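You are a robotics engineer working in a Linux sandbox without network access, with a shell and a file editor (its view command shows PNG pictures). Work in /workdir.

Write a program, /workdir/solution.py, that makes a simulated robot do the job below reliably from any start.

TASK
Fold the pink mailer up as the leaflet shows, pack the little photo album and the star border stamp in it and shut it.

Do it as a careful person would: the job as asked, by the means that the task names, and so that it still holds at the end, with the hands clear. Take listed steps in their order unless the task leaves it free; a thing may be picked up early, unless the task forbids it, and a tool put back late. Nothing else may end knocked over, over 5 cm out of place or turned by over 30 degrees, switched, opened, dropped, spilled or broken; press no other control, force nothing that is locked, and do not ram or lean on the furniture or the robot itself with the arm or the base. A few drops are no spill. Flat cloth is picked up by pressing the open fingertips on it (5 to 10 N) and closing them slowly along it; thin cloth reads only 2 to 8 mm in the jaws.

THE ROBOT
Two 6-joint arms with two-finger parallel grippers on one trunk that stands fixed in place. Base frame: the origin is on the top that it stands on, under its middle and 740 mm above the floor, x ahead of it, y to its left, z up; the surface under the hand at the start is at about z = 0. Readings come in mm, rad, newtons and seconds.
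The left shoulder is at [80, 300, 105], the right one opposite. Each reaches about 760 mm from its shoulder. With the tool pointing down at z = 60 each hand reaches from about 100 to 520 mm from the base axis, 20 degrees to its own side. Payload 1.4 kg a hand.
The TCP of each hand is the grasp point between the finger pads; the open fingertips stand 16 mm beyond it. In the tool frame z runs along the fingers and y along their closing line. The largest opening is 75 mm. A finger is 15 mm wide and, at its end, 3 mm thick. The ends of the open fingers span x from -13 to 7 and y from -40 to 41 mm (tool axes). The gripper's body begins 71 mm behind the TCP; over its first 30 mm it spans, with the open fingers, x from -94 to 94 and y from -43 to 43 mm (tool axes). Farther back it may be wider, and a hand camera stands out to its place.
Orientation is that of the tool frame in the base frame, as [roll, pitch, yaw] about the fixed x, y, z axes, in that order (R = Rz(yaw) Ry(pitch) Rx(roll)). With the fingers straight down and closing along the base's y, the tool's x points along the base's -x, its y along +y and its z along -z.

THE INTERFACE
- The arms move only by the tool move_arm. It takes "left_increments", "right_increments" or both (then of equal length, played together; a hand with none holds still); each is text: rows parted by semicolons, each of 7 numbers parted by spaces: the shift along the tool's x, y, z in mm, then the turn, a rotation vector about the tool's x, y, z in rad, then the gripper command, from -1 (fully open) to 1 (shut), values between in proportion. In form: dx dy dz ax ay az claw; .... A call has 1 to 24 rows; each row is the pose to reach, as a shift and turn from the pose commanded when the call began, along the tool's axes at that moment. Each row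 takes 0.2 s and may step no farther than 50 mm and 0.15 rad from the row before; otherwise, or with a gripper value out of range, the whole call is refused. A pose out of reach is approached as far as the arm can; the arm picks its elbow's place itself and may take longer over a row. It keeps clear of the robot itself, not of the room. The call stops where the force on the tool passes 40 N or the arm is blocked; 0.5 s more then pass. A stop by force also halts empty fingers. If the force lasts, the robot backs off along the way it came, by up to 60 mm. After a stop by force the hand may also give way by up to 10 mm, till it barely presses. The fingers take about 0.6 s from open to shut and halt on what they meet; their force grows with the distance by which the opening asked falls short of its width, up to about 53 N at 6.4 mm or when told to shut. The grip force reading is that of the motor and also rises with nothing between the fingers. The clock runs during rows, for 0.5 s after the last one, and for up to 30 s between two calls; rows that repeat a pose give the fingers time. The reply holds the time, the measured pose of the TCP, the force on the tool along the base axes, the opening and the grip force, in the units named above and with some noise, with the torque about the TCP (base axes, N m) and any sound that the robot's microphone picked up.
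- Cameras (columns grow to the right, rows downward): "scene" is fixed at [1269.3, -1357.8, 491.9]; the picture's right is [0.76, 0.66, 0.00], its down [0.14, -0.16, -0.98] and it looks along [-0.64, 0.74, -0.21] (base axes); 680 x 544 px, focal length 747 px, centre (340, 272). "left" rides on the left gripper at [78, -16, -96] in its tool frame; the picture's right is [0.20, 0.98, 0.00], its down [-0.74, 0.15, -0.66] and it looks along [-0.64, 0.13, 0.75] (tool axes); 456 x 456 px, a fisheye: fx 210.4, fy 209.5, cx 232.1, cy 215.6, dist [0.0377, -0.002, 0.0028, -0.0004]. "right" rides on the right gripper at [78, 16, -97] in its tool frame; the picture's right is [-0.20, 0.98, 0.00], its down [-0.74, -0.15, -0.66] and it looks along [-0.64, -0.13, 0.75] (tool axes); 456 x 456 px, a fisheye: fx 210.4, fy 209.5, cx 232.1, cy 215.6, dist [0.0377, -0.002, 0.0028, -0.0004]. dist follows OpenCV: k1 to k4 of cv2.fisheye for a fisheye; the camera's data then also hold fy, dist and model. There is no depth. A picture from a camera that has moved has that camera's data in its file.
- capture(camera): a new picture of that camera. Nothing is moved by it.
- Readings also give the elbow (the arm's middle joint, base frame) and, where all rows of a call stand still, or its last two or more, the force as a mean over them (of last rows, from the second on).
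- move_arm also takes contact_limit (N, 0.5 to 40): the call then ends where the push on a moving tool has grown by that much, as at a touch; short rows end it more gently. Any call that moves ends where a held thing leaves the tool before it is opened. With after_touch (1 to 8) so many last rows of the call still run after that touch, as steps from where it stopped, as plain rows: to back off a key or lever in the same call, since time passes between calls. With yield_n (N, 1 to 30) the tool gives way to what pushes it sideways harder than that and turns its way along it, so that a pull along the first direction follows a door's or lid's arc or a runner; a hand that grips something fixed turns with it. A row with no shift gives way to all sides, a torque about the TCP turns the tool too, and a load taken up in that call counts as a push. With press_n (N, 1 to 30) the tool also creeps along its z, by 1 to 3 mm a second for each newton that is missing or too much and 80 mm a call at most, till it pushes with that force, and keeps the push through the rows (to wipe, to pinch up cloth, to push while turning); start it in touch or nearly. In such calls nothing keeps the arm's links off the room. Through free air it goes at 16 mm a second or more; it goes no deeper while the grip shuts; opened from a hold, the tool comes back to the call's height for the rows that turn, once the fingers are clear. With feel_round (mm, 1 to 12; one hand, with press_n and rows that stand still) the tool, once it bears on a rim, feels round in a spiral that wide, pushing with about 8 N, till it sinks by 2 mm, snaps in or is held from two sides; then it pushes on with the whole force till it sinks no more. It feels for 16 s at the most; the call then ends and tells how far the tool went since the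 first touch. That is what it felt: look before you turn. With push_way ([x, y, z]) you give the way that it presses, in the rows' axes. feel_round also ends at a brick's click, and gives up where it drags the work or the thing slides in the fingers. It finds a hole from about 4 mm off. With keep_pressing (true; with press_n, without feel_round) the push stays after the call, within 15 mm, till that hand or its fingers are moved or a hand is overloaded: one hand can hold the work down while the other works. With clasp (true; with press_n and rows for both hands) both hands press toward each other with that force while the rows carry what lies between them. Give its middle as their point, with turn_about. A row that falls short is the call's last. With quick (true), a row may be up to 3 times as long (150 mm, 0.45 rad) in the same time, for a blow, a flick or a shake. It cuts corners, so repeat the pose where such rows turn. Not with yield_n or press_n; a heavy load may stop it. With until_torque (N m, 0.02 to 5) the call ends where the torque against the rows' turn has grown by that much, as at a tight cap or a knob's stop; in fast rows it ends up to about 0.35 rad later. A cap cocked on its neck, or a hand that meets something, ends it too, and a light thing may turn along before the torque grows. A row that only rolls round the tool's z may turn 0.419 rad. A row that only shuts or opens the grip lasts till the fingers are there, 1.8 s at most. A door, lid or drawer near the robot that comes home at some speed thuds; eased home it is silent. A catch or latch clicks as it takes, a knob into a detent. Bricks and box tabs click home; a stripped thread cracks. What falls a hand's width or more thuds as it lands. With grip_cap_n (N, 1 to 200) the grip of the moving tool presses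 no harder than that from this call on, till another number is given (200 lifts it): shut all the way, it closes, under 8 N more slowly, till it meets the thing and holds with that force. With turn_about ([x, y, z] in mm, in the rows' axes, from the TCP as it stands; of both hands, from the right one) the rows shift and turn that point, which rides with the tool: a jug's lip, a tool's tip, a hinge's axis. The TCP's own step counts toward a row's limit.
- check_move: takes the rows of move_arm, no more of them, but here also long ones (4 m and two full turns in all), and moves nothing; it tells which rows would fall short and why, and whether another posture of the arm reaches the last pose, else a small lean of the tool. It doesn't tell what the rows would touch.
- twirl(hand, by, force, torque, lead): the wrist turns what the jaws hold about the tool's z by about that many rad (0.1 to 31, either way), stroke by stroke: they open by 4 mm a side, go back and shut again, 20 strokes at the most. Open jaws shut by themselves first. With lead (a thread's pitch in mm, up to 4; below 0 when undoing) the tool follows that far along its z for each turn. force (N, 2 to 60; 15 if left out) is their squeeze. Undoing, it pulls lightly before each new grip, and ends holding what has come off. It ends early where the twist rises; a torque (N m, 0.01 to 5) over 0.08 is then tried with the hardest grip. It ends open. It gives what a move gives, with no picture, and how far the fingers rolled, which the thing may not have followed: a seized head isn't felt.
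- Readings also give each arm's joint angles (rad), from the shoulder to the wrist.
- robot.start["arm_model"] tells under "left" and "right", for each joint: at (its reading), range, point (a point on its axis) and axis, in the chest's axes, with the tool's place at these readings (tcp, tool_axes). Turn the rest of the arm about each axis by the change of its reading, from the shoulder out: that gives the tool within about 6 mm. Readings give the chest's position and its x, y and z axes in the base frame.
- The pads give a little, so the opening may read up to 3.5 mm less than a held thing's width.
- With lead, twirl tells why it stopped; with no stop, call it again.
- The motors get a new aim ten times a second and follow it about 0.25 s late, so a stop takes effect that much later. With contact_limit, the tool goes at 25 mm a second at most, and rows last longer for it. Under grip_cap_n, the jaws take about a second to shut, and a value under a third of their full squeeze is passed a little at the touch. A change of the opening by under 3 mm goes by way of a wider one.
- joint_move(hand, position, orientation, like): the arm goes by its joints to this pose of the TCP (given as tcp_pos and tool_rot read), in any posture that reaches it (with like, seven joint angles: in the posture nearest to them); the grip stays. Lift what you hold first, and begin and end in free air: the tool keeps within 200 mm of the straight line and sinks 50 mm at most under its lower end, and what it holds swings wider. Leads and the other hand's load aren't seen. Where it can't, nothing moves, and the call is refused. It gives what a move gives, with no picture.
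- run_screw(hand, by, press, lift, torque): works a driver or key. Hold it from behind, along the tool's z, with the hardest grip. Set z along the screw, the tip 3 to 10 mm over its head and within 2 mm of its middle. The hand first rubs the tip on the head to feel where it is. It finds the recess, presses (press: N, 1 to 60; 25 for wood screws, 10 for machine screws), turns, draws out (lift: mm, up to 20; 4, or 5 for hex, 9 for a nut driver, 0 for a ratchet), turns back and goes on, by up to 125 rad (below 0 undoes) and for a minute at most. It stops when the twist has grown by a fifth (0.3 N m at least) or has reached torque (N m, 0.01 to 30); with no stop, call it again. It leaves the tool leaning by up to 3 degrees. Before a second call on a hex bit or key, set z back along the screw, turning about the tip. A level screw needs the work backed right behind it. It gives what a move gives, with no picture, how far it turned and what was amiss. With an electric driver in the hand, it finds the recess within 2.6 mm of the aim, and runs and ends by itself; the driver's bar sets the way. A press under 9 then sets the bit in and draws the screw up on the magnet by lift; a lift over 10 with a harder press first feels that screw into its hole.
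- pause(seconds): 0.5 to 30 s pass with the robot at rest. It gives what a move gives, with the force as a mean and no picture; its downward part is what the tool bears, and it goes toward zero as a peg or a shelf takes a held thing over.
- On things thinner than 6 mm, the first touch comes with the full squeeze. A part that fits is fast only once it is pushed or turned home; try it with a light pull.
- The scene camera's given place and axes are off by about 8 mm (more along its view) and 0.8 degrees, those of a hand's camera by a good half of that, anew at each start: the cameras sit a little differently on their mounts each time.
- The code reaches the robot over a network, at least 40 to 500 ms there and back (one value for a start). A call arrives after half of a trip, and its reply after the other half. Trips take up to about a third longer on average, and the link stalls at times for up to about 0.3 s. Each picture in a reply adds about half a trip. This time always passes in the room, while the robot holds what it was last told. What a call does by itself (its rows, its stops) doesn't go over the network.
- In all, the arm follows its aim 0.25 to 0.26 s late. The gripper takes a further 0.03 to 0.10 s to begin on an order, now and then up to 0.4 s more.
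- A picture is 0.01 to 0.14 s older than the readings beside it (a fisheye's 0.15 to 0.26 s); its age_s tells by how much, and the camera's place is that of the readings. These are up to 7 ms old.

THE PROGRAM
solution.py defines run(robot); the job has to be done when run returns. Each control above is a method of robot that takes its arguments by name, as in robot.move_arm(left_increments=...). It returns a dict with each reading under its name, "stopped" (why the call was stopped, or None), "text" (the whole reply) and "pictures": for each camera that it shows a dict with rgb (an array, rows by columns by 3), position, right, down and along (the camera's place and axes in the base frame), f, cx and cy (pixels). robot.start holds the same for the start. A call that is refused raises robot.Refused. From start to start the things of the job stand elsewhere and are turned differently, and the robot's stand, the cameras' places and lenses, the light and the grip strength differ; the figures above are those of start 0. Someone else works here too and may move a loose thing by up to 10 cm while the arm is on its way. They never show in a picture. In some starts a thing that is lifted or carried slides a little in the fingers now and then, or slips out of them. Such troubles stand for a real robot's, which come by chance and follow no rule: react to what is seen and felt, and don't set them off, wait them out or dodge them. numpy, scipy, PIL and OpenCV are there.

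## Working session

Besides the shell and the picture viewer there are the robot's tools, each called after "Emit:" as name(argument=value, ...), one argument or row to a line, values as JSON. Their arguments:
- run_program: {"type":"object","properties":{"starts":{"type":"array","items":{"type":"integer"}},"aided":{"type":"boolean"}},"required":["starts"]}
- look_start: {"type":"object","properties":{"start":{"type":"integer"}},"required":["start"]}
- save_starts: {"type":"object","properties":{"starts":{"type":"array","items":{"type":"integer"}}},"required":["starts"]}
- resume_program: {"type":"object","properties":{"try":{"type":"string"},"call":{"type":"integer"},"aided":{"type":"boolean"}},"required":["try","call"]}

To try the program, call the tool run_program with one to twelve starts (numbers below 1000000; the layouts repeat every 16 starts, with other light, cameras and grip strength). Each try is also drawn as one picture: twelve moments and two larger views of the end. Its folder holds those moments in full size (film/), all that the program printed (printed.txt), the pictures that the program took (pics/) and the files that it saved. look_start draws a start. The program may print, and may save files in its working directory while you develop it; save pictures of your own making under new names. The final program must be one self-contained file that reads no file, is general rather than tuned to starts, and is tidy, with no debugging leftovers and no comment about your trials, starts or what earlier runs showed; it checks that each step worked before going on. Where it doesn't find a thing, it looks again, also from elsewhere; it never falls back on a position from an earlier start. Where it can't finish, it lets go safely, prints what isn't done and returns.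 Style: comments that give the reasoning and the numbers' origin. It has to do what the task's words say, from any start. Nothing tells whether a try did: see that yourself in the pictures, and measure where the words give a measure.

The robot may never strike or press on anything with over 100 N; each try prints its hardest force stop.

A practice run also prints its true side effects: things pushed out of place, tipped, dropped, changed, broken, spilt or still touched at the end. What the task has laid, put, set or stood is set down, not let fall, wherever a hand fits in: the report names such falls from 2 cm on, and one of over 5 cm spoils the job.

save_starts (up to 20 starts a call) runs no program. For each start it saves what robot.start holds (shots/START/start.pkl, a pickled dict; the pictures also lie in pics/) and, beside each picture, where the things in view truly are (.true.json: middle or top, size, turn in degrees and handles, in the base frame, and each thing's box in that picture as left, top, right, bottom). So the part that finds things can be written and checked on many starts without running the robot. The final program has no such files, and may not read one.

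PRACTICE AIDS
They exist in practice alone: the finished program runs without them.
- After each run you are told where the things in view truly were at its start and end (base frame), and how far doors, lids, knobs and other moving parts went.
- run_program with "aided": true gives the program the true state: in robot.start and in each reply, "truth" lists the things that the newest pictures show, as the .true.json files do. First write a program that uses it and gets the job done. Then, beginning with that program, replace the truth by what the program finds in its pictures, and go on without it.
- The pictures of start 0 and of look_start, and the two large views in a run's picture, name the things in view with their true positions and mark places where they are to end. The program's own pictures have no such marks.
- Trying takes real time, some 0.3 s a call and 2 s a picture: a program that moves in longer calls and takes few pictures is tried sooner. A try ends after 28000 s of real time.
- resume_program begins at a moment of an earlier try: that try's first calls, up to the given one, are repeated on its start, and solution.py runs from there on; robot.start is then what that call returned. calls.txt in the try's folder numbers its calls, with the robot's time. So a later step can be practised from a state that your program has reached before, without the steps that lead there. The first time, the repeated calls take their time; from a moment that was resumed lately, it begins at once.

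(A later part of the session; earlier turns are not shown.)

```bash
cd /workdir && cat src/c_flat.py src/d_box.py src/e_items.py src/f_fit.py
```

```text
# ---------------------------------------------------------------- the flat blank

CARD = 3.0
# Half of the blank's outline in its own frame (x to the front wall, y along the creases of the
# front and back walls), in mm, measured on top views of it.
OUTLINE = [(118.8, 0), (118.8, 85), (117, 85), (115.5, 112.5), (102, 137), (66, 137), (58.1, 137),
           (58.1, 152), (54.1, 152), (54, 159), (51.4, 220.4), (-51.4, 220.4), (-54, 159), (-54.1, 152),
           (-58.1, 152), (-58.1, 137), (-66, 137), (-102, 137), (-115.5, 112.5), (-117, 85), (-122, 78),
           (-128.6, 95.5), (-139.6, 109), (-153.5, 120.6), (-168.5, 130.4), (-206.4, 130.4), (-223.3, 77.4),
           (-229, 77), (-229, 71), (-267, 70.5), (-281, 64), (-286, 50), (-286, 0)]
# The sides of that outline that are clean, straight edges with free table beside them.
CLEAN_SIDES = (0, 2, 3, 4, 6, 9, 10, 11, 14, 16, 17, 21, 22, 23, 24, 25)


def outline_samples():
    points, normals = [], []
    for side in (1, -1):
        for i in CLEAN_SIDES:
            a, b = vec(*OUTLINE[i]), vec(*OUTLINE[i + 1])
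            length = np.linalg.norm(b - a)
            way = (b - a) / length
            for x, y in a + np.arange(3, length - 2.9, 3)[:, None] * way:
                on_notch, on_tab = y < 13, y > 219 and 18 < abs(x) < 43
                if not (on_notch or on_tab):
                    points.append((x, side * y, CARD))
                    normals.append((way[1], -side * way[0], 0))
    return np.array(points), np.array(normals)


EDGE_POINTS, EDGE_NORMALS = outline_samples()


def placed(where, points):
    """Points of the mailer's frame in the base frame; where is x, y and the turn in degrees."""
    return np.asarray(points, float) @ rz(where[2]).T + (where[0], where[1], 0)


def top_view(view, xs, ys, z):
    grid = np.stack([*np.meshgrid(xs, ys, indexing="ij"), np.full((len(xs), len(ys)), float(z))], -1)
    pixels = view.pixels(grid).astype(np.float32)
    return cv2.remap(view.rgb, pixels[..., 0], pixels[..., 1], cv2.INTER_LINEAR)


def search_blank(views):
    """Slide and turn the outline over top views: (x, y, turn) and the share of it that is pink."""
    cell, half = 5.0, 62
    xs, ys = np.arange(-260, 800, cell), np.arange(-750, 750, cell)
    votes = 0
    for view in views:
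        rgb = top_view(view, xs, ys, CARD)
        bright = rgb.mean(2)
        # Dark pixels are the robot's own parts or lie outside the picture, and so tell nothing.
        votes = votes + np.where(rgb @ (1, -1.7, 0.7) > 0.2 * bright, 1.0, -0.6) * (bright > 55)
    votes, best = np.clip(votes, -1, 1).astype(np.float32), (-1, None)
    shape = np.array([(x, side * y, 0) for side in (1, -1) for x, y in OUTLINE[::side]])
    for angle in range(-90, 91, 3):
        mask = np.zeros((2 * half + 1,) * 2, np.float32)
        cv2.fillPoly(mask, [np.round(placed((0, 0, angle), shape)[:, 1::-1] / cell + half).astype(np.int32)], 1)
        rim = cv2.dilate(mask, np.ones((9, 9))) - mask
        _, score, _, (j, i) = cv2.minMaxLoc(cv2.matchTemplate(votes, mask - rim, cv2.TM_CCORR))
        best = max(best, (score / (mask + rim).sum(), (xs[i + half], ys[j + half], angle)), key=lambda b: b[0])
    return vec(*best[1]), best[0]


def pink_edges(view, pixels, across, reach):
    """Along each line across, the place where pink ends most sharply, and whether it is a real edge."""
    steps = np.arange(-reach - 2, reach + 2.01, 0.5)
    lines = pixels[:, None] + steps[:, None] * across[:, None]
    pink, bright = view.sample(view.pink, lines), view.sample(view.bright, lines)
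    drop = pink[:, :-4] - pink[:, 4:]
    k, i = np.arange(len(pixels)), drop[:, 2:-2].argmax(1) + 2
    before, peak, after = drop[k, i - 1], drop[k, i], drop[k, i + 1]
    offset = steps[i + 2] + 0.5 * np.clip(0.5 * (before - after) / (before - 2 * peak + after - 1e-9), -1, 1)
    beyond = np.minimum(i + 7, len(steps) - 1)
    real = (peak > 10) & (bright[k, beyond] > 0.6 * bright[k, i - 2]) & (pink[k, beyond] < 0.5 * pink[k, i - 1])
    return pixels + offset[:, None] * across, real


def across_edges(view, points, ways, outward, shift):
    """Pixels of edge points and the unit directions across their edges in the picture."""
    pixels = view.pixels(points, shift)
    across = (view.pixels(points + 0.5 * ways, shift) - pixels)[:, ::-1] * (1, -1)
    across /= np.linalg.norm(across, axis=1, keepdims=True) + 1e-9
    return pixels, across * np.sign(((view.pixels(points + 0.5 * outward, shift) - pixels) * across).sum(1))[:, None]


def fit_camera(view, where, reaches=(24, 16, 10, 6, 4, 3)):
    """The camera's place and axes in the flat blank's frame, or None where the outline doesn't fit."""
    points, outward = placed(where, EDGE_POINTS), EDGE_NORMALS @ rz(where[2]).T
    shift = np.zeros(6)
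    for reach in reaches:
        pixels, across = across_edges(view, points, np.cross(outward, (0, 0, 1)), outward, shift)
        found, real = pink_edges(view, pixels, across, reach)
        if real.sum() < 40:
            return None
        fit = least_squares(
            lambda s: np.r_[((view.pixels(points[real], s) - found[real]) * across[real]).sum(1), s / (4, 4, 4, 15, 15, 8)],
            shift, loss="cauchy", f_scale=reach / 6, max_nfev=12)
        shift = fit.x
    if (abs(fit.fun) < 0.8).sum() < max(50, 0.6 * real.sum()):
        return None
    place, axes = view.shifted(shift)
    return rz(-where[2]) @ (place - (where[0], where[1], 0)), rz(-where[2]) @ axes


def toe_pixel(views):
    """The end of the shut fingers in the picture: what stays dark while the background changes."""
    left, top = 200, 160
    patch = np.percentile([view.rgb[top:top + 70, left:left + 64, 0] for view in views], 75, axis=0)
    darkest = np.minimum.accumulate(patch.min(1) / np.median(patch, axis=1))
    row = np.interp(-(1 + darkest[-1]) / 2, -darkest, np.arange(len(darkest)))
    line = patch[min(int(row) + 3, len(patch) - 1)]
    weight = np.maximum(0, (np.median(line) + line.min()) / 2 - line) + 1e-9
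    return vec(left + weight @ np.arange(len(line)) / weight.sum(), top + row)


def calibrate(arms, shots, touches, where):
    """Fit the arms' errors and the blank's place to camera poses, the fingertips' pixels and touches.

    It gives the blank's place, and for each shot how far the fingertip is from where it should be.
    """
    joints = [inverse(view.arm.side, *view.read) for view, _ in shots]
    loads = [gravity_load(view.arm.side, q) for (view, _), q in zip(shots, joints)]
    toes = [[view for view, _ in shots if view.arm is arm] for arm in arms]
    toes = [(views[0], toe_pixel(views)) for views in toes]
    # The errors' likely sizes, after the interface's description.
    spread = np.repeat([2.5, 0.25, 0.4, 4], [6, 6, 3, 3])

    def misfit(x):
        for arm, errors in zip(arms, x[:36].reshape(2, 18)):
            arm.set_errors(errors)
        tips, errors = [], [x[:18] / spread, x[18:36] / spread]
        for (view, (place, axes)), q, load in zip(shots, joints, loads):
            arm = view.arm
            tip, tool = forward(arm.side, q + arm.offset + arm.give * load)
            seen_tool = rz(x[38]) @ axes @ arm.camera_axes.T
            seen_tip = placed(x[36:], place) - seen_tool @ arm.camera_place
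            tips.append((seen_tip - tip) / 1.3)
            errors.append(np.degrees(turn_of(seen_tool @ tool.T)) / 0.35)
            if view in touches:
                errors.append([((seen_tip + seen_tool @ TOE)[2] - CARD + 0.2) / 0.15])
        for view, pixel in toes:
            toe = view.place + view.axes @ view.arm.camera_axes.T @ (TOE - view.arm.camera_place)
            errors.append((view.pixels(toe) - pixel) / 0.3)
        return np.concatenate(tips + errors)

    start = least_squares(misfit, np.r_[np.zeros(36), where], max_nfev=4).x
    x = least_squares(misfit, start, loss="soft_l1", max_nfev=8).x
    return x[36:], 1.3 * np.linalg.norm(misfit(x)[:3 * len(shots)].reshape(-1, 3), axis=1)


# ---------------------------------------------------------------- the folding mailer

def mirrored(half):
    return half + [(x, -y) for x, y in half[::-1]]


# Each panel: its parent, a point on its crease, the way from the crease into the panel, and its
# corners in the flat blank's frame. The creases lie in the middle of the card's thickness.
PANELS = {
    "base": (None, None, None, mirrored([(56.5, 88.2), (-56.5, 88.2)])),
    "front": ("base", (56.5, 0), (1, 0), mirrored([(118.8, 85), (56.5, 85)])),
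    "back": ("base", (-56.5, 0), (-1, 0), mirrored([(-56.5, 85), (-119, 85)])),
    "lid": ("back", (-119, 0), (-1, 0), mirrored([(-119, 77.2), (-229, 77.2)])),
    "flap": ("lid", (-229, 0), (-1, 0), mirrored([(-229, 71), (-267, 70.5), (-281, 64), (-286, 50)])),
}
for _side in (1, -1):
    for _name, _parent, _corners in (
            ("front ear", "front", [(117, 85), (115.5, 112.5), (102, 137), (60.5, 137), (60.5, 85)]),
            ("back ear", "back", [(-60.5, 85), (-60.5, 137), (-102, 137), (-115.5, 112.5), (-117, 85)]),
            ("outer", "base", [(58.1, 88.2), (58.1, 151.3), (-58.1, 151.3), (-58.1, 88.2)]),
            ("top", ("outer", _side), [(54.1, 151.3), (54.1, 158.1), (-54.1, 158.1), (-54.1, 151.3)]),
            ("inner", ("top", _side), [(54, 158.1), (51.4, 220.4), (-51.4, 220.4), (-54, 158.1)]),
            ("wing", "lid", [(-122, 77.2), (-128.6, 95.5), (-139.6, 109), (-153.5, 120.6), (-168.5, 130.4),
                             (-206.4, 130.4), (-223.3, 77.2)])):
        PANELS[_name, _side] = (_parent, (0, _side * _corners[0][1]), (0, _side),
                                [(x, _side * y) for x, y in _corners[::_side]])


def panel_frames(angles):
    """For each panel the turn and shift that take points of the flat blank to their folded place."""
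    frames = {"base": (np.eye(3), np.zeros(3))}
    for name, (parent, point, way, _) in PANELS.items():
        if parent:
            axes, origin = frames[parent]
            fold, pivot = turn(np.radians(angles.get(name, 0)) * vec(way[1], -way[0], 0)), vec(*point, CARD / 2)
            frames[name] = axes @ fold, origin + axes @ (pivot - fold @ pivot)
    return frames


# ---------------------------------------------------------------- the things to pack

class Item:
    """A flat block, known by its size in mm and the patches of colour on its top."""

    def __init__(self, name, size, patches):
        self.name, self.size, self.patches = name, size, patches

    def painted(self, angle, cell, ground):
        """Its top view on a ground; a patch is its middle's x, its length and width, and its colour."""
        half = abs(rz(angle)[:2, :2]) @ self.size[:2] / 2 + 8
        xs, ys = (cell * np.arange(-int(h / cell), int(h / cell) + 1) for h in half)
        x, y = np.moveaxis(np.stack(np.meshgrid(xs, ys, indexing="ij"), -1) @ rz(angle)[:2, :2], -1, 0)
        rgb = np.full((*x.shape, 3), ground, float)
        for middle, length, width, colour in self.patches:
            cover = np.clip(np.minimum(length / 2 - abs(x - middle), width / 2 - abs(y)) / cell + 0.5, 0, 1)
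            rgb += cover[..., None] * (colour - rgb)
        return rgb

    def match(self, view, floor, xs, ys, angles):
        cell, seen = xs[1] - xs[0], contrasts(top_view(view, xs, ys, floor + self.size[2]))
        best = -1, None
        for angle in angles:
            model = contrasts(self.painted(angle, cell, (150, 85, 90) if floor else 165))
            _, score, _, (j, i) = cv2.minMaxLoc(cv2.matchTemplate(seen, model, cv2.TM_CCOEFF_NORMED))
            if score > best[0]:
                best = score, vec(xs[i + model.shape[0] // 2], ys[j + model.shape[1] // 2], angle)
        return best

    def search(self, view, near=(220, 0), span=(330, 820), floor=0):
        """How well it matches at best (1 is perfectly), and where: x, y and turn."""
        xs, ys = (middle + np.arange(-half, half, 3) for middle, half in zip(near, span))
        x, y, angle = self.match(view, floor, xs, ys, range(0, 360, 8))[1]
        close = np.arange(-85, 86)
        return self.match(view, floor, x + close, y + close, angle + np.arange(-6, 7))


def contrasts(rgb):
    """Brightness and two colour differences as logarithms, so that light and colour cast only add to them."""
    mix = np.float32([[0.3, 3, 0], [0.4, -3, 3], [0.3, 0, -3]])
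    return cv2.GaussianBlur(np.log(np.float32(rgb) + 40) @ mix, (0, 0), 0.7)


ALBUM = Item("album", vec(121, 52, 20),
             [(0, 121, 52, (85, 125, 120)), (-53.5, 14, 52, (40, 38, 40)), (8, 68, 22, (170, 155, 150))])
STAMP = Item("stamp", vec(100, 40, 21),
             [(0, 100, 40, (170, 140, 95)), *((x, size, size, (60, 57, 55)) for x, size in ((-34, 13), (0, 16), (34, 13)))])


def panel_sides(name):
    """A panel's corners, and the direction and outward normal of the side that each one begins."""
    corners = np.array([(x, y, CARD / 2) for x, y in PANELS[name][3]])
    sides = np.roll(corners, -1, 0) - corners
    outward = unit(np.cross(sides, (0, 0, 1)))
    return corners, sides, outward * np.sign(dot(outward, corners - corners.mean(0)))[:, None]


def unit(vectors):
    return vectors / (np.linalg.norm(vectors, axis=-1, keepdims=True) + 1e-9)


def dot(a, b):
    return (a * b).sum(-1)


SIDES = {name: panel_sides(name) for name in PANELS}


def on_panel(name, points):
    corners, _, outward = SIDES[name]
    return (points @ outward.T < dot(corners, outward)).all(-1)


def border_samples():
    """Points every 4 mm round each panel: its number, the point, the way out, and whether the card is cut there."""
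    samples = [(number, corner + part * side, out) for number, name in enumerate(PANELS)
               for corner, side, out in zip(*SIDES[name])
               for part in np.arange(3, np.linalg.norm(side) - 2, 4) / np.linalg.norm(side)]
    panel, points, outward = map(np.array, zip(*samples))
    cut = ~np.any([on_panel(name, points + outward) for name in PANELS], 0)
    x, y = abs(points[:, :2].T)
    on_notch, on_tab = (points[:, 0] > 118) & (y < 13), (y > 219) & (18 < x) & (x < 43)
    # A crease's outer side bulges by about 1 mm beyond the crease line.
    return [column[~on_notch & ~on_tab] for column in (panel, points + outward * ~cut[:, None], outward, cut)]


BORDER_PANEL, BORDER_POINTS, BORDER_OUTWARD, BORDER_CUT = border_samples()


def first_hits(frames, eye, points):
    """How far along each ray from the eye, with 1 at its point, it first meets a panel."""
    nearest = np.full(len(points), np.inf)
    for name, (axes, origin) in frames.items():
        start, rays = (eye - origin) @ axes, (points - eye) @ axes
        parts = (CARD / 2 - start[2]) / (rays[:, 2] + 1e-9)
        hit = (parts > 0) & on_panel(name, start + parts[:, None] * rays)
        nearest[hit] = np.minimum(nearest, parts)[hit]
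    return nearest


class Borders:
    """The points of the folded mailer where, seen from one camera, a pink face must end."""

    def __init__(self, view, where, angles, panels=PANELS):
        self.view, frames = view, panel_frames(angles)
        eye = rz(-where[2]) @ (view.place - (where[0], where[1], 0))
        wanted = np.array([name in panels for name in PANELS])[BORDER_PANEL]
        self.panel, self.flat = BORDER_PANEL[wanted], BORDER_POINTS[wanted]
        axes = np.array([axes for axes, _ in frames.values()])[self.panel]
        normals, outward = axes[..., 2], dot(axes, BORDER_OUTWARD[wanted, None])
        self.flat[:, 2] += CARD / 2 * np.sign(dot(normals, eye - self.points(frames)))
        points = self.points(frames)
        distance, back = np.linalg.norm(eye - points, axis=1), unit(eye - points)
        across = unit(np.cross(np.cross(normals, outward), back))
        across *= np.sign(dot(across, outward))[:, None]
        # Pink ends where the card's brown edge shows, or where no other panel lies behind.
        ends = (BORDER_CUT[wanted] & (dot(outward, back) > 0.3)) | np.isinf(first_hits(frames, eye, points + 3 * across))
        free = first_hits(frames, eye, points - 3 * outward) > 1
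        pixels = view.pixels(placed(where, points))
        shown = (pixels > 6).all(1) & (pixels < np.array(view.pink.shape[::-1]) - 7).all(1)
        keep = ends & free & shown & (abs(dot(normals, back)) > 0.1) & (distance > 45)
        self.panel, self.flat, self.across = self.panel[keep], self.flat[keep], across[keep]
        self.pixels = pixels[keep]
        self.ways = unit(view.pixels(placed(where, points[keep] + self.across)) - self.pixels)

    def points(self, frames):
        axes, origins = (np.array(part)[self.panel] for part in zip(*frames.values()))
        return dot(axes, self.flat[:, None]) + origins

    def edges(self, pixels, reach):
        """The sharpest end of pink within reach of each pixel, and how much of the pink is lost there."""
        steps = np.arange(-reach - 1.5, reach + 1.51, 0.5)
        pink = self.view.sample(self.view.pink, pixels[:, None] + steps[:, None] * self.ways[:, None])
        drop = pink[:, :-6] - pink[:, 6:]
        weights = np.maximum(drop * (1 - 0.3 * (steps[3:-3] / reach) ** 2), 1e-3) ** 8
        weights *= abs(np.arange(weights.shape[1]) - weights.argmax(1)[:, None]) <= 2
        k, i = np.arange(len(pixels)), weights.argmax(1)
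        offset = weights @ steps[3:-3] / weights.sum(1)
        return pixels + offset[:, None] * self.ways, drop[k, i] / (np.maximum(pink[k, i], 0) + 12)

    def support(self, pixels=None):
        """For each point 1 where the picture bears it out, -1 where it doesn't, 0 behind a dark finger."""
        pixels = self.pixels if pixels is None else pixels
        inside = self.view.sample(self.view.votes, pixels - 3 * self.ways)
        sharp = np.clip(8 * (self.edges(pixels, 1.5)[1] - 0.25), -1, 1)
        return np.where(inside > 0, inside * sharp, inside)


def carried_by(names):
    """The panels that move with these."""
    moved = set(names)
    for name, (parent, *_) in PANELS.items():
        if parent in moved:
            moved.add(name)
    return moved


def search_place(views, where, angles, panels, span):
    """The place within span mm, and a third as many degrees, with pink inside the borders and none outside."""
    shifts = np.linspace(-span, span, 13)
    shifts = np.stack(np.meshgrid(shifts, shifts, [0]), -1).reshape(-1, 1, 3)
    turns = where[2] + np.linspace(-span, span, 9) / 3
    scores = np.zeros((len(turns), len(shifts)))
    for view in views:
        borders = Borders(view, where, angles, panels)
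        points, across = borders.points(panel_frames(angles)), borders.across
        for i, angle in enumerate(turns):
            for offset in span * vec(-0.2, -0.1, 0.1, 0.2):
                pixels = view.pixels(placed((*where[:2], angle), points + offset * across) + shifts)
                scores[i] -= np.sign(offset) * view.sample(view.votes, pixels).sum(1)
    i, j = np.unravel_index(scores.argmax(), scores.shape)
    return vec(*(where[:2] + shifts[j, 0, :2]), turns[i])


def search_angle(views, where, angles, name, low, high, panels):
    def score(angle):
        return sum(Borders(view, where, {**angles, name: angle}, panels).support().clip(-0.5).sum() for view in views)
    step = 1 if "lid" in carried_by([name]) else 2
    return float(max(np.arange(low, high + step, step), key=score))


def refine(views, where, angles, loose, panels, reaches):
    """Fit the place and the loose angles to the edges; also the share of the borders that is borne out."""
    start = np.r_[where, [angles.get(name, 0) for name in loose], np.zeros(6 * len(views))]
    # What is known beforehand, in mm and degrees for one pixel of misfit.
    spread = np.r_[10, 10, 5, [3] * len(loose), np.tile([0.06, 0.06, 0.06, 0.25, 0.25, 0.2], len(views))]

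    def unpack(x):
        return x[:3], {**angles, **dict(zip(loose, x[3:]))}

    def project(x):
        frames = panel_frames(unpack(x)[1])
        return [b.view.pixels(placed(x, b.points(frames)), shift)
                for b, shift in zip(borders, x[3 + len(loose):].reshape(-1, 6))]

    def misfit(x):
        errors = np.concatenate([dot(pixels - found, b.ways)[lost > 0.25]
                                 for b, pixels, (found, lost) in zip(borders, project(x), edges)])
        scale = reach / 4
        return np.r_[np.sign(errors) * scale * np.sqrt(np.log1p((errors / scale) ** 2)), (x - start) / spread]

    x = start
    for reach in reaches:
        borders = [Borders(view, *unpack(x), panels) for view in views]
        edges = [b.edges(pixels, reach) for b, pixels in zip(borders, project(x))]
        x = least_squares(misfit, x, max_nfev=6).x
    support = np.concatenate([b.support(pixels) for b, pixels in zip(borders, project(x))])
    return (*unpack(x), support, np.concatenate([b.panel for b in borders]))


def fit_mailer(views, where, angles, unknown, span):
    """The mailer's place and angles; unknown gives the range for those angles that have to be searched."""
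    panels = set(PANELS) - carried_by(unknown)
    loose = [name for name in PANELS if name in unknown or name in ("front", "back") and angles.get(name)]
    while span > 15:
        where, span = search_place(views, where, angles, panels, span), span / 2.5
    where, angles, *_ = refine(views, where, angles, [name for name in loose if name in panels], panels, (8, 4))
    left = list(unknown)
    while left:
        name = left.pop(0)
        angles[name] = search_angle(views, where, angles, name, *unknown[name], carried_by([name]) - carried_by(left))
    return refine(views, where, angles, loose, PANELS, (5, 3))
```

```bash
cd /workdir && cat src/g_job.py src/h_ready.py src/i_things.py
```

```text
# ---------------------------------------------------------------- hands at the mailer

# Poses at the mailer are written for the left hand in the mailer's frame; the right one mirrors them.

def across(tilt=0, lean=0):
    """Fingers that close along y, the hand tilted to its own side and leaning to the front (degrees)."""
    return rx(-tilt) @ ry(lean) @ DOWN


def along(tilt=0, lean=0):
    """The same for fingers that close along x; the camera is then on the hand's own side."""
    return ry(lean) @ rx(-tilt) @ rz(-90) @ DOWN


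def rear_pad(opening):
    """The end of the rear (or, across, of the inner) finger in tool axes."""
    return vec(0, -opening / 2, 0)


# Two places to look from, clear of the standing lid and of a hand on the front wall, and one to wait at.
OUTLOOKS = (((20, 85, 130), along(20)), ((25, 45, 185), along(22)))
WAITING = (15, 240, 140), along(30)
BESIDE = ((30, 150, 130), along(30)), WAITING
# The base frame as a place, and the place for the mailer at which both arms reach all that they must.
BASE, HOME = vec(0, 0, 0), vec(280, 0, 0)


class Hand(Arm):
    def __init__(self, job, name):
        super().__init__(job.link, name)
        self.job, self.mirror = job, np.diag([1.0, self.side, 1.0])
        # The axes with which it pins the mailer to the table by the front wall, if it does.
        self.hold = None

    def at(self, point, axes, opening=0, part=(0, 0, 0), push=None, where=None):
        """The pose that has this part of the tool at this point, pushing with this force."""
        where = self.job.where if where is None else where
        frame = rz(where[2]) @ self.mirror
        pose = vec(*where[:2], 0) + frame @ (point - axes @ part), frame @ axes @ self.mirror
        return (*(pose if push is None else pushing(self.side, *pose, frame @ push)), opening)

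    def local(self):
        """Where the hand is, as point and axes for at()."""
        (tip, axes), frame = self.pose(), rz(self.job.where[2]) @ self.mirror
        return frame.T @ (tip - vec(*self.job.where[:2], 0)), frame.T @ axes @ self.mirror

    def wait(self):
        self.travel(*self.at(*WAITING, where=HOME))

    def withdraw(self, opening=40):
        """Stop pushing, open, and back out along the fingers."""
        tip, axes = self.pose()
        self.move((tip, axes, self.opening), (tip, axes, opening), (tip - 85 * axes[:, 2], axes, opening),
                  grip_cap_n=200)

    def check_pinch(self, what):
        # The card reads 1.7 to 2.7 mm in the shut jaws.
        if not 0.8 < self.gap() < 5:
            raise Failed("%s isn't between the fingers" % what)

    def bear_on(self, point, axes, opening, force):
        """From just above this point, feel for the card with the toes and press on it."""
        self.move(self.at(vec(*point) + (0, 0, 9), axes, opening, TOE), step=25)
        tip, _ = self.aim()
        sunk = tip[2] - self.feel_down(30) + 2
        self.move(self.at(vec(*point) + (0, 0, 9 - sunk), axes, opening, TOE, (0, 0, -force)), step=5)

    def carry(self, where):
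        """Take the pinched mailer to another place, just clear of the table."""
        point, axes = self.local()
        self.move(self.at(point + (0, 0, 6), axes), self.at(point + (0, 0, 6), axes, where=where),
                  self.at(point, axes, where=where), step=15, swing=0.06)
        self.job.where = where


class Job:
    """What is known of the mailer and the things to pack."""

    def __init__(self, robot):
        self.link = Link(robot)
        self.hands = self.left, self.right = [Hand(self, name) for name in HANDS]
        self.left.other, self.right.other = self.right, self.left
        self.where, self.middle, self.angles, self.places, self.locked = None, None, {}, {}, set()

    def nearer_hand(self, y):
        return self.left if y > 0 else self.right

    def inside(self, place):
        """A place in the mailer's frame."""
        return rz(-self.where[2]) @ (place - self.where)

    def dwell(self, seconds):
        self.link.call("pause", seconds=seconds)

    def look(self, hand, unknown, doubt=25, outlooks=OUTLOOKS):
        """Measure the mailer's place and the unknown angles, each within its range."""
        for span in (doubt, 120):
            for outlook in outlooks:
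                hand.travel(*hand.at(*outlook))
                where, angles, support, _ = fit_mailer([hand.picture()], self.where, self.angles, unknown, span)
                if support.mean() > 0.4:
                    self.where, self.angles = where, angles
                    return angles
        raise Failed("the mailer doesn't look as it should")


# ---------------------------------------------------------------- getting ready

# The postures of the work to come, in which each hand measures its errors against the flat blank.
# The first five are high enough for an arm that isn't calibrated yet.
SIGHTINGS = [((10, 150, 130), along(20)), ((70, 40, 70), along(0, -15)), ((70, 60, 150), across(10, -10)),
             ((20, 110, 100), across(45)), ((60, 160, 80), rz(45) @ across(0, 10)),
             ((0, 85, 45), across(0, 20)), ((-50, 110, 30), across(45)), ((-65, 60, 35), along(20, -30)),
             ((55, 58, 30), along(32)), ((20, 120, 45), along(42)), ((-45, 80, 125), along(42, -4)),
             ((-30, 20, 185), along(30)), ((0, 10, 60), along())]


def find_blank(job):
    for y in (230, 150, 300):
        for hand in job.hands:
            hand.travel(*hand.at((300, y, 170), rz((y - 300) / 4) @ across(0, -10), where=BASE))
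        where, score = search_blank([hand.picture() for hand in job.hands])
        if score > 0.3:
            return where
    raise Failed("the flat mailer isn't to be seen")


def measure_arms(job, sightings, touch):
    """Calibrate both arms on the flat blank, from poses round the working place."""
    shots, touches = [], []
    for hand in job.hands:
        hand.other.wait()
        views = []
        for sighting in sightings:
            hand.travel(*hand.at(*sighting, where=HOME))
            views.append(hand.picture())
        if touch:
            # Tilted, the finger touches with its toe, and that fixes the camera's distance from it.
            hand.move(hand.at((10, 30, 13), along(10), part=TOE), step=20)
            hand.feel_down(30)
            touches.append(hand.picture())
            hand.move(hand.at((10, 40, 50), along(10)))
        fits = [(view, fit_camera(view, job.where) or fit_camera(view, search_blank([view])[0]))
                for view in views + touches[-1:]]
        fits = [(view, fit) for view, fit in fits if fit]
        if len(fits) < 0.6 * len(views):
            raise Failed("the blank's outline doesn't show")
        shots += fits
    hand.wait()
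    job.where, misses = calibrate(job.hands, shots, touches, job.where)
    if np.percentile(misses, 80) > 6:
        raise Failed("the pictures of the blank don't agree")


def survey(job):
    job.where = find_blank(job)
    job.middle = job.where[1]
    measure_arms(job, SIGHTINGS[:5], touch=False)


def slide_blank(job):
    """Slide the flat blank between the arms under a fingertip, which grips it a little better than the table does."""
    hand = job.nearer_hand(job.where[1])
    hand.other.wait()
    for _ in range(7):
        job.look(hand, {}, 60)
        # It stays 30 mm short of the working place, so that its front wall is on the table.
        off = HOME[:2] - (30, 0) - job.where[:2]
        if (abs(off) < 22).all():
            return
        hand.move(hand.at((-10, 0, 16), along()), step=25)
        point = vec(-10, 0, hand.feel_down(35) - 4)
        # The blank follows the finger for about three quarters of its way.
        hand.move(hand.at(point, along(), where=job.where + vec(*off / 0.85, 0)), step=15)
        job.where = job.where + vec(*off, 0)
        hand.withdraw(0)
    raise Failed("the blank doesn't slide")


def settle(job):
    slide_blank(job)
    measure_arms(job, SIGHTINGS, touch=True)


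# ---------------------------------------------------------------- handling the things to pack

# True matches of a thing's top score 0.59 and more, false ones less than 0.5.
MATCH = 0.54
# The fingertips' height over a held thing's underside; it keeps the gripper clear of the mailer's walls.
GRIP_HEIGHT = 8


def find(job, item):
    """Look down beside the place where the blank lay, each hand on its own side."""
    for x, aside in ((220, 360), (300, 470), (300, 240), (150, 450)):
        for hand in job.hands[::-1] if item is ALBUM else job.hands:
            way = vec(x, max(230, hand.side * job.middle + aside), 0) - ARM_FOOT
            outward = rz(np.degrees(np.arctan2(way[1], way[0])))
            # Nearer than 215 mm to the arm's foot, the camera would meet the upper arm.
            point = ARM_FOOT + outward @ (max(215, np.linalg.norm(way)), 0, 155)
            hand.travel(*hand.at(point, outward @ DOWN, where=BASE))
            score, place = item.search(hand.picture())
            if score > MATCH:
                job.places[item] = place
                return
    raise Failed("the %s isn't to be seen" % item.name)


def hand_for(job, item):
    if item not in job.places:
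        find(job, item)
    return job.nearer_hand(job.places[item][1])


def grasp_pose(place, grasp, height, opening):
    """The pose at a thing; a grasp is a half turn or none, and a lean away from the camera's side."""
    frame = rz(place[2] + grasp[0])
    # The pads widen toward the heel, so their middle is 8 mm from that of the fingers' end.
    return vec(*place[:2], height) + frame @ (-8, 0, 0), frame @ across(0, grasp[1]), opening


def choose_grasp(hand, place):
    """Upright if it can be; close to the arm's foot the camera needs a lean to clear the shoulder."""
    def joints(grasp):
        return inverse(hand.side, *grasp_pose(place, grasp, 70, WIDE)[:2])

    for lean in (0, -12, 15, 30):
        for grasp in sorted(((0, lean), (180, lean)), key=lambda grasp: abs(joints(grasp)[5])):
            if ((JOINT_LOW + 0.1 < joints(grasp)) & (joints(grasp) < JOINT_HIGH - 0.1)).all() and hand.reaches(
                    *hand.arc(*grasp_pose(place, grasp, 70, WIDE)), grasp_pose(place, grasp, 0, WIDE)):
                return grasp
    raise Failed("the hand can't get at it")


def pick_up(job, hand, item):
    """Pick a thing up from the table, and tell the hand's lean."""
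    # Somebody may move it, so it has to show twice at the same place, with the hand right above it.
    for tries in range(6):
        grasp = choose_grasp(hand, job.places[item])
        hand.travel(*grasp_pose(job.places[item], grasp, 70, WIDE))
        score, place = item.search(hand.picture(), job.places[item], (190, 190))
        if score < MATCH:
            del job.places[item]
            raise Failed("the %s isn't where it was" % item.name)
        off = place - job.places[item]
        off[2] = (off[2] + 90) % 180 - 90
        place = job.places[item] = job.places[item] + off
        if tries and (abs(off) < 4).all():
            break
    hand.move(grasp_pose(place, grasp, 30, WIDE), step=25)
    hand.move(grasp_pose(place, grasp, 12, WIDE), step=9)
    height = hand.feel_down(30) + GRIP_HEIGHT
    hand.move(grasp_pose(place, grasp, height, WIDE), grasp_pose(place, grasp, height, 0), rest=3, grip_cap_n=30)
    check_held(hand, item)
    hand.move(grasp_pose(place, grasp, height + 15, 0), step=12)
    return grasp[1]


def check_held(hand, item):
    if abs(hand.gap() - item.size[1]) > 5:
        raise Failed("the %s isn't between the fingers" % item.name)


def let_go_of(hand, item):
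    tip, axes = hand.aim()
    opening = item.size[1] + 10
    hand.move((tip, axes, opening), (tip, axes, opening), (tip + (0, 0, 70), axes, opening),
              step=24, rest=2, grip_cap_n=200)


def set_aside(job, hand, item, lean):
    """Set the held thing down clear of the blank, where that lies and where it will be folded."""
    place = vec(250, hand.side * (max(272, 250 + hand.side * job.where[1]) + item.size[1] / 2), 0)
    hand.move(*hand.arc(*grasp_pose(place, (0, lean), 24, 0)), step=25)
    check_held(hand, item)
    hand.move(grasp_pose(place, (0, lean), hand.feel_down(36), 0))
    let_go_of(hand, item)
    job.places[item] = place


def make_room(job, item):
    hand = hand_for(job, item)
    x, y, angle = job.places[item]
    half = abs(rz(angle)) @ item.size / 2
    # The fingers pass low to 245 mm from the middle, and farther ahead the gripper does to 335 mm.
    if abs(y) - half[1] < (350 if x + half[0] > 312 else 265):
        set_aside(job, hand, item, pick_up(job, hand, item))
    hand.wait()


def pack(job, item, floor):
    """Lay a thing into the middle of the mailer, along its length, on what reaches up to this height."""
    hand = hand_for(job, item)
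    hand.other.wait()
    job.look(hand, {})
    hand.wait()
    lean = pick_up(job, hand, item)
    if lean:
        set_aside(job, hand, item, lean)
        lean = pick_up(job, hand, item)
    axes = along(-lean)
    hand.move(*hand.arc(*hand.at((15, 205, 24), axes)), step=25)
    check_held(hand, item)
    job.look(hand.other, {}, outlooks=(WAITING, *OUTLOOKS))
    hand.other.wait()
    hand.move(hand.at((5, 185, 92), axes), hand.at((-2, 8, 92), axes), step=25, rest=2)
    check_held(hand, item)
    # It may have slid along the pads.
    score, place = item.search(hand.picture(), job.where, (110, 110), 92 - GRIP_HEIGHT)
    y = 8 - hand.side * np.clip(job.inside(place)[1], -25, 25) * (score > MATCH)
    hand.move(hand.at((-2, y, 88), axes), hand.at((-2, y, floor + GRIP_HEIGHT + 6), axes), step=15)
    hand.move(hand.at((-2, y, hand.feel_down(20)), axes))
    let_go_of(hand, item)
    score, place = item.search(hand.picture(), job.where, (110, 110), floor)
    if score < MATCH or (abs(job.inside(place)[:2]) > (25, 20)).any():
        raise Failed("the %s doesn't lie in the mailer" % item.name)
    hand.move(hand.at((15, 60, 130), along(10), WIDE))
    hand.wait()
```

```bash
cd /workdir && cat src/j_walls.py src/k_sides.py
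```

```text
# ---------------------------------------------------------------- front and back walls

# A crease that is held at an angle for 8 s keeps about 0.62 of what that angle is above 7 degrees.
# So a wall or an ear that is to stay at a right angle is folded to about 145 degrees first.
CREASING_TIME = 8
WALL = 62.0
FRONT_CREASE, BACK_CREASE = vec(56.5, 0, CARD / 2), vec(-56.5, 0, CARD / 2)


def lift_front(job):
    """Lift the front wall's edge off the table: one finger pins the base, the other pad rolls the edge up."""
    # The hand leans back along the blank's x; the arm toward which that points does it more easily.
    hand = job.nearer_hand(-job.where[2])
    hand.other.wait()

    def pose(lean, z, opening):
        point = 49 - 5 * sin(lean), 40, z - 8 * sin(lean) ** 2
        return hand.at(point, along(0, -lean), opening, rear_pad(WIDE))

    # The edge slips off the pad at first, but each try leaves it higher for the next one.
    for _ in range(12):
        if job.look(hand, {"front": (0, 100)}, outlooks=(((45, 55, 90), along(10)), *OUTLOOKS))["front"] > 45:
            return
        # The lean of 2.5 degrees makes up for the card under the rear finger.
        # The hand is to press with 22 N, and each mm that it aims too low gives 2.5 N.
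        hand.move(pose(-2.5, 70, WIDE), pose(-2.5, 9, WIDE), step=25)
        hand.move(pose(-2.5, -2, WIDE), step=6)
        low = -2 - (22 - np.clip(hand.reading("contact_force")[2], 5, 28)) / 2.5
        hand.move(pose(-2.5, low, WIDE), pose(-2.5, low, WIDE), pose(-2.5, low, 50), rest=1, grip_cap_n=14)
        hand.move(*[pose(lean, low, 45) for lean in (10, 20, 30, 40, 50, 58)], swing=0.1)
        if hand.gap() > 48 or job.angles["front"] > 20:
            job.dwell(CREASING_TIME)
        hand.move(pose(58, 11, WIDE), pose(46, 34, WIDE), pose(20, 80, WIDE), grip_cap_n=200)
    raise Failed("the front wall doesn't come off the table")


def pinch_front(job, hand):
    """Shut the fingers on the front wall, which stands it upright; gives the hand's tilt."""
    # Beside a finished side wall the fingers have to keep above that wall.
    y, z, tilt = (42, 40, 42) if hand.side in job.locked else (58, 17, 32)
    first = min(90, job.look(hand, {"front": (20, 100)})["front"])

    def pose(angle, slack=0, above=0):
        # The rear finger holds the wall's foot, and the lean lets the wall's edge slide up the other pad.
        foot = z * cos(angle) / sin(angle)
        opening = min(WIDE, 4 + WALL * cos(angle) - foot + slack)
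        point = 54.5 + foot - slack / 2, y + above / 3, z + above
        return hand.at(point, along(tilt, (90 - angle) / 4), opening, rear_pad(opening))

    hand.move(pose(first, 24, 65), pose(first, 24), step=20)
    hand.move(*map(pose, np.linspace(first, 90, 10)), rest=2, grip_cap_n=25)
    hand.move((*pose(90)[:2], 0), rest=1, grip_cap_n=200)
    hand.check_pinch("the front wall")
    job.angles["front"] = 89
    job.where = job.where + rz(job.where[2]) @ (hand.local()[0][0] - FRONT_CREASE[0], 0, 0)
    return tilt


def release_front(hand):
    point, axes = hand.local()
    # The wall may spring outward.
    hand.move(hand.at(point, axes), hand.at(point + (16, 0, 2), axes, 64), hand.at(point + (16, 22, 70), axes, 64))
    hand.hold = None


def start_back(job):
    """The back wall has no free edge, so it is held down and the base is swung over it by the front wall."""
    hand = job.nearer_hand(-job.where[2])
    other = hand.other
    other.wait()
    pinch_front(job, hand)
    # The flap has to be out from under the foot of the robot's mast, or it can't rise.
    hand.carry(HOME + (85, 20 * hand.side, -3 * hand.side))
    job.look(other, {})
    point, axes = hand.local()

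    def toe(point, push=None):
        return other.at(point, along(18, -30), 0, TOE, push)

    def swung(angle, inward=0, onward=0):
        # The hand leans much less than the base; the front wall's crease gives the rest.
        lean = ry(np.interp(angle, (0, 90, 145), (0, -12, -48)))
        crease = BACK_CREASE + ry(-angle) @ (FRONT_CREASE - BACK_CREASE)
        return hand.at(crease + lean @ (point - FRONT_CREASE), lean @ axes, push=ry(-angle) @ (-inward, 0, onward))

    other.move(toe((-88, 72, 70)), toe((-80, 72, 8)), step=30)
    other.move(toe((-80, 72, 1)), toe((-80, 72, 2), (3, 0, -14)), step=5)
    hand.move(*[swung(angle, 0, 2) for angle in range(0, 61, 10)], swung(70, 2, 2.5), swung(80, 4, 3), swung(95, 6, 3),
              step=15)
    hand.check_pinch("the front wall")
    # From here on the base itself presses the crease to the table.
    other.move(toe((-84, 72, 8)), toe((-110, 95, 30)), other.at((-110, 150, 60), along(18, -10)),
               other.at((-90, 220, 155), along(15)))
    other.wait()
    hand.move(*[swung(angle, 5, 3) for angle in range(100, 131, 10)], swung(138, 3, 5), step=15)
    job.dwell(CREASING_TIME)
    hand.move(*map(swung, range(130, -1, -10)), step=20)
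    hand.check_pinch("the front wall")
    hand.carry(HOME + (42, 0, 0))
    # The swing has unfolded the front crease, so that is creased anew.
    hand.move(hand.at(FRONT_CREASE + ry(-20) @ (point - FRONT_CREASE), ry(-20) @ axes), rest=12)
    hand.move(hand.at(point, axes))
    release_front(hand)
    if job.look(hand, {"front": (20, 100), "back": (0, 100)})["back"] < 40:
        raise Failed("the back wall hasn't come up")


def behind_wing(hand, back, y=112):
    """The finger behind the lid's wing, with the back wall at this angle."""
    return hand.at(BACK_CREASE + ry(back - 90) @ (-6, y, 120), along(45, 0.6 * (back - 90)))


def nudge_back(job, hand, angle):
    """Push the back wall up by the lid. Up to the angle that it was creased for, it stays where it is put."""
    below = job.angles["back"] - 14
    hand.move(hand.at((0, 185, 135), along(40)), behind_wing(hand, below, 150), behind_wing(hand, below),
              behind_wing(hand, (below + angle) / 2), behind_wing(hand, angle), behind_wing(hand, 68), step=30)


def crease_back(job):
    """Fold the back wall far over the base while the other hand holds a side down."""
    hand, other = job.right, job.left
    walls = {"front": (20, 100), "back": (30, 110), ("back ear", 1): (-30, 10), ("back ear", -1): (-30, 10)}
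    hand.wait()
    job.look(other, walls)
    other.move(other.at((-10, 195, 75), along(32), 70))
    other.bear_on((-10, 188, CARD), along(32), 70, 16)
    job.look(hand, walls)

    def pose(angle, force=0):
        inward = vec(sin(angle), 0, cos(angle))
        # The finger slides down the wall as it pushes, so that its friction presses the mailer to the table.
        radius = np.interp(angle, (75, 130), (60, 46))
        point = BACK_CREASE + (-radius * cos(angle), 50, radius * sin(angle)) - 3.5 * inward
        return hand.at(point, along(27, np.interp(angle, (75, 110), (-48, -25))), 0, TOE, force * inward)

    nudge_back(job, hand, 100)
    hand.move(pose(60), *[pose(angle, 2) for angle in range(75, 136, 12)], step=15)
    # The ears meet the side panels at 135 degrees, so the last ten take more force.
    hand.move(pose(150, 6), pose(155, 10), pose(157, 14), step=6)
    job.dwell(1.5 * CREASING_TIME)
    hand.move(*map(pose, range(135, 59, -15)), behind_wing(hand, 60), behind_wing(hand, 70, 150), step=20)
    hand.wait()
    other.withdraw(70)
    other.wait()
    if job.look(hand, walls)["back"] < 81:
        raise Failed("the back wall doesn't stay up")


# ---------------------------------------------------------------- the side walls

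# An ear that stands out farther than this lies on the side and keeps it down.
EAR_IN = 79


def pin_front(job, hand):
    """Hold the mailer on the table by its front wall. At 88 degrees it lets the ears and inner walls pass."""
    if hand.hold is None:
        hand.other.wait()
        axes = along(pinch_front(job, hand), 2)
        if (abs(job.where - HOME) > (8, 8, 3)).any():
            hand.carry(HOME)
        hand.hold = axes
        hand.move(hand.at(hand.local()[0] - (0, 0, 2), axes, push=(0, 0, -8)), step=8)


def ear_pose(hand, end, angle):
    """The finger against the outside of the front (end 1) or back (end -1) ear."""
    if end > 0:
        radius, clear, z, axes = 38, 3 + 4 * abs(cos(angle)), 32, along(42)
    else:
        # Under the lid's wing the hand has to be flat and low.
        beyond = np.clip((angle - 90) / 65, 0, 1)
        radius, clear, z, axes = 38 + 4 * beyond, 3 + 8 * abs(cos(angle)), 16 - 2 * beyond, rz(15 * beyond) @ across(45)
    x, y, _ = rz(angle) @ (clear, radius, 0) + (FRONT_CREASE[0], 85, 0)
    return hand.at((end * x, y, z), axes)


def fold_ears(job, hand):
    pin_front(job, hand.other)
    ears = {("back ear", hand.side): (-30, 120), ("front ear", hand.side): (-30, 120)}
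    ways_in = ([((0, 170, 100), along(42)), ((-30, 160, 40), across(45)), ((-90, 150, 16), across(45)),
                ((-90, 122, 16), across(45))],
               [((10, 180, 120), along(42)), ((79, 117, 100), along(42))])
    job.look(hand, ears)
    for ear, end, way_in in zip(ears, (-1, 1), ways_in):
        if job.angles[ear] < EAR_IN:
            hand.move(*[hand.at(*pose) for pose in way_in], step=30)
            hand.move(*[ear_pose(hand, end, angle) for angle in range(-20, 161, 12)], step=20)
            job.dwell(CREASING_TIME)
            way_out = [ear_pose(hand, end, angle) for angle in (130, 100, 70)]
            hand.move(*way_out, (hand.at((0, 150, 80), DOWN)[0], way_out[-1][1], 0))
    hand.wait()
    job.look(hand, ears)
    if min(job.angles[ear] for ear in ears) < EAR_IN:
        raise Failed("an ear doesn't stay in")


def under_side(hand, angle, radius=112):
    """The finger under the side's end, with the outer wall at this angle."""
    return hand.at(vec(0, 88.2, CARD / 2) + rx(angle) @ (0, radius, -4), across(52))


def lift_side(job, hand):
    """Tip the mailer so that a finger gets under the side's end, and bend the side till it stays off the table."""
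    other = hand.other
    point, upright = other.local()[0], other.hold
    hand.move(hand.at((10, 238, 70), across(35)), hand.at((10, 238, 9), across(35)), step=30)
    # It tips about the far edge of whatever lies on the table on the holding hand's side.
    edge = vec(0, 90 if other.side in job.locked else 220, 0)
    other.move(other.at(edge + rx(-6) @ (point - edge) + (0, 0, 6), rx(-6) @ upright), step=15)
    hand.move(hand.at((10, 203, 9), across(52)), step=15)
    other.move(other.at(point, upright), other.at(point, upright, push=(0, 0, -10)), step=15)
    hand.move(*[under_side(hand, angle) for angle in (*range(10, 71, 10), 45, 20)], hand.at((0, 235, 60), across(35)),
              hand.at((0, 225, 120), across(35)), step=20)
    hand.wait()


def roll_over(hand):
    """Lead the inner wall over the ears and down with the inner finger; the outer one backs the outer wall."""
    def pose(angle):
        radius, tilt = np.interp(angle, (0, 90, 135), (48, 45, 36)), np.interp(angle, (0, 90, 135), (52, 15, 0))
        point = vec(-4, 88 - 6.6 * angle / 180, 65) + rx(angle) @ (0, 2, radius)
        opening = max(0, np.interp(angle, (0, 60, 115, 150), (90, 106, 104, 94)) - point[1])
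        # Leaning to the front keeps the camera off the lid.
        return hand.at(point, across(tilt, np.interp(angle, (0, 70), (0, 20))), opening, rear_pad(opening))

    hand.move(*map(pose, range(15, 136, 15)), step=10, swing=0.1)


def latch(job, hand):
    """Pinch the two walls together, then roll the wrist inward, which draws the tabs down into their slots."""
    def pose(tilt, opening):
        return hand.at((2, 90.5, 63), across(-tilt, 20), opening, (0, opening / 2, -26.6))

    clicks = job.link.clicks
    hand.move(pose(8, 40), pose(9, 27), step=10, swing=0.1, rest=2)
    for most in (11, 14, 14):
        hand.move(pose(9, 21), pose(6, 16), pose(3, 12), pose(0, 8), pose(-1, 4), rest=2, grip_cap_n=200)
        hand.move(*[(*pose(tilt, 10 + 0.45 * tilt)[:2], 0) for tilt in np.linspace(0, most, 4)], rest=2, grip_cap_n=15)
        hand.move(pose(6, 26), pose(-4, 26), rest=1, grip_cap_n=200)
        if job.link.clicks >= clicks + 2:
            return
    raise Failed("the tabs haven't clicked")


def fold_side(job, hand):
    pin_front(job, hand.other)
    side = {(name, hand.side): (-4, 100) for name in ("outer", "top", "inner")}
    if job.look(hand, side)["outer", hand.side] < 20:
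        lift_side(job, hand)
        if job.look(hand, side)["outer", hand.side] < 20:
            raise Failed("the side doesn't come off the table")
    # Under 84 degrees, the back ear stands too high for the inner wall to roll over it.
    if job.angles["back"] < 87:
        nudge_back(job, hand, 97)
        hand.move(behind_wing(hand, 70, 150))
    hand.wait()
    hand.move(hand.at((0, 225, 130), across(35)), hand.at((0, 235, 50), across(35)))
    hand.move(*[under_side(hand, angle) for angle in range(20, 91, 10)], step=20)
    roll_over(hand)
    latch(job, hand)
    job.locked.add(hand.side)
    # A press on the wall's top squares it.
    axes = across(0, 10)
    hand.move(hand.at((18, 84, 85), axes, 26), hand.at((18, 84, 85), axes), hand.at((18, 84, 72), axes, 0, TOE))
    hand.move(hand.at((18, 84, 66), axes, 0, TOE, (0, 0, -16)), step=4, rest=3)
    hand.move(hand.at((18, 84, 72), axes, 0, TOE), hand.at((40, 115, 90), axes))
    hand.wait()
    release_front(hand.other)
    hand.other.wait()
    job.angles.update({(name, hand.side): 90 for name in ("front ear", "back ear", "outer", "top", "inner")})
    if job.look(hand, {"front": (60, 100), "back": (60, 100)})["front"] < 75:
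        raise Failed("the side wall doesn't hold the front wall")
```

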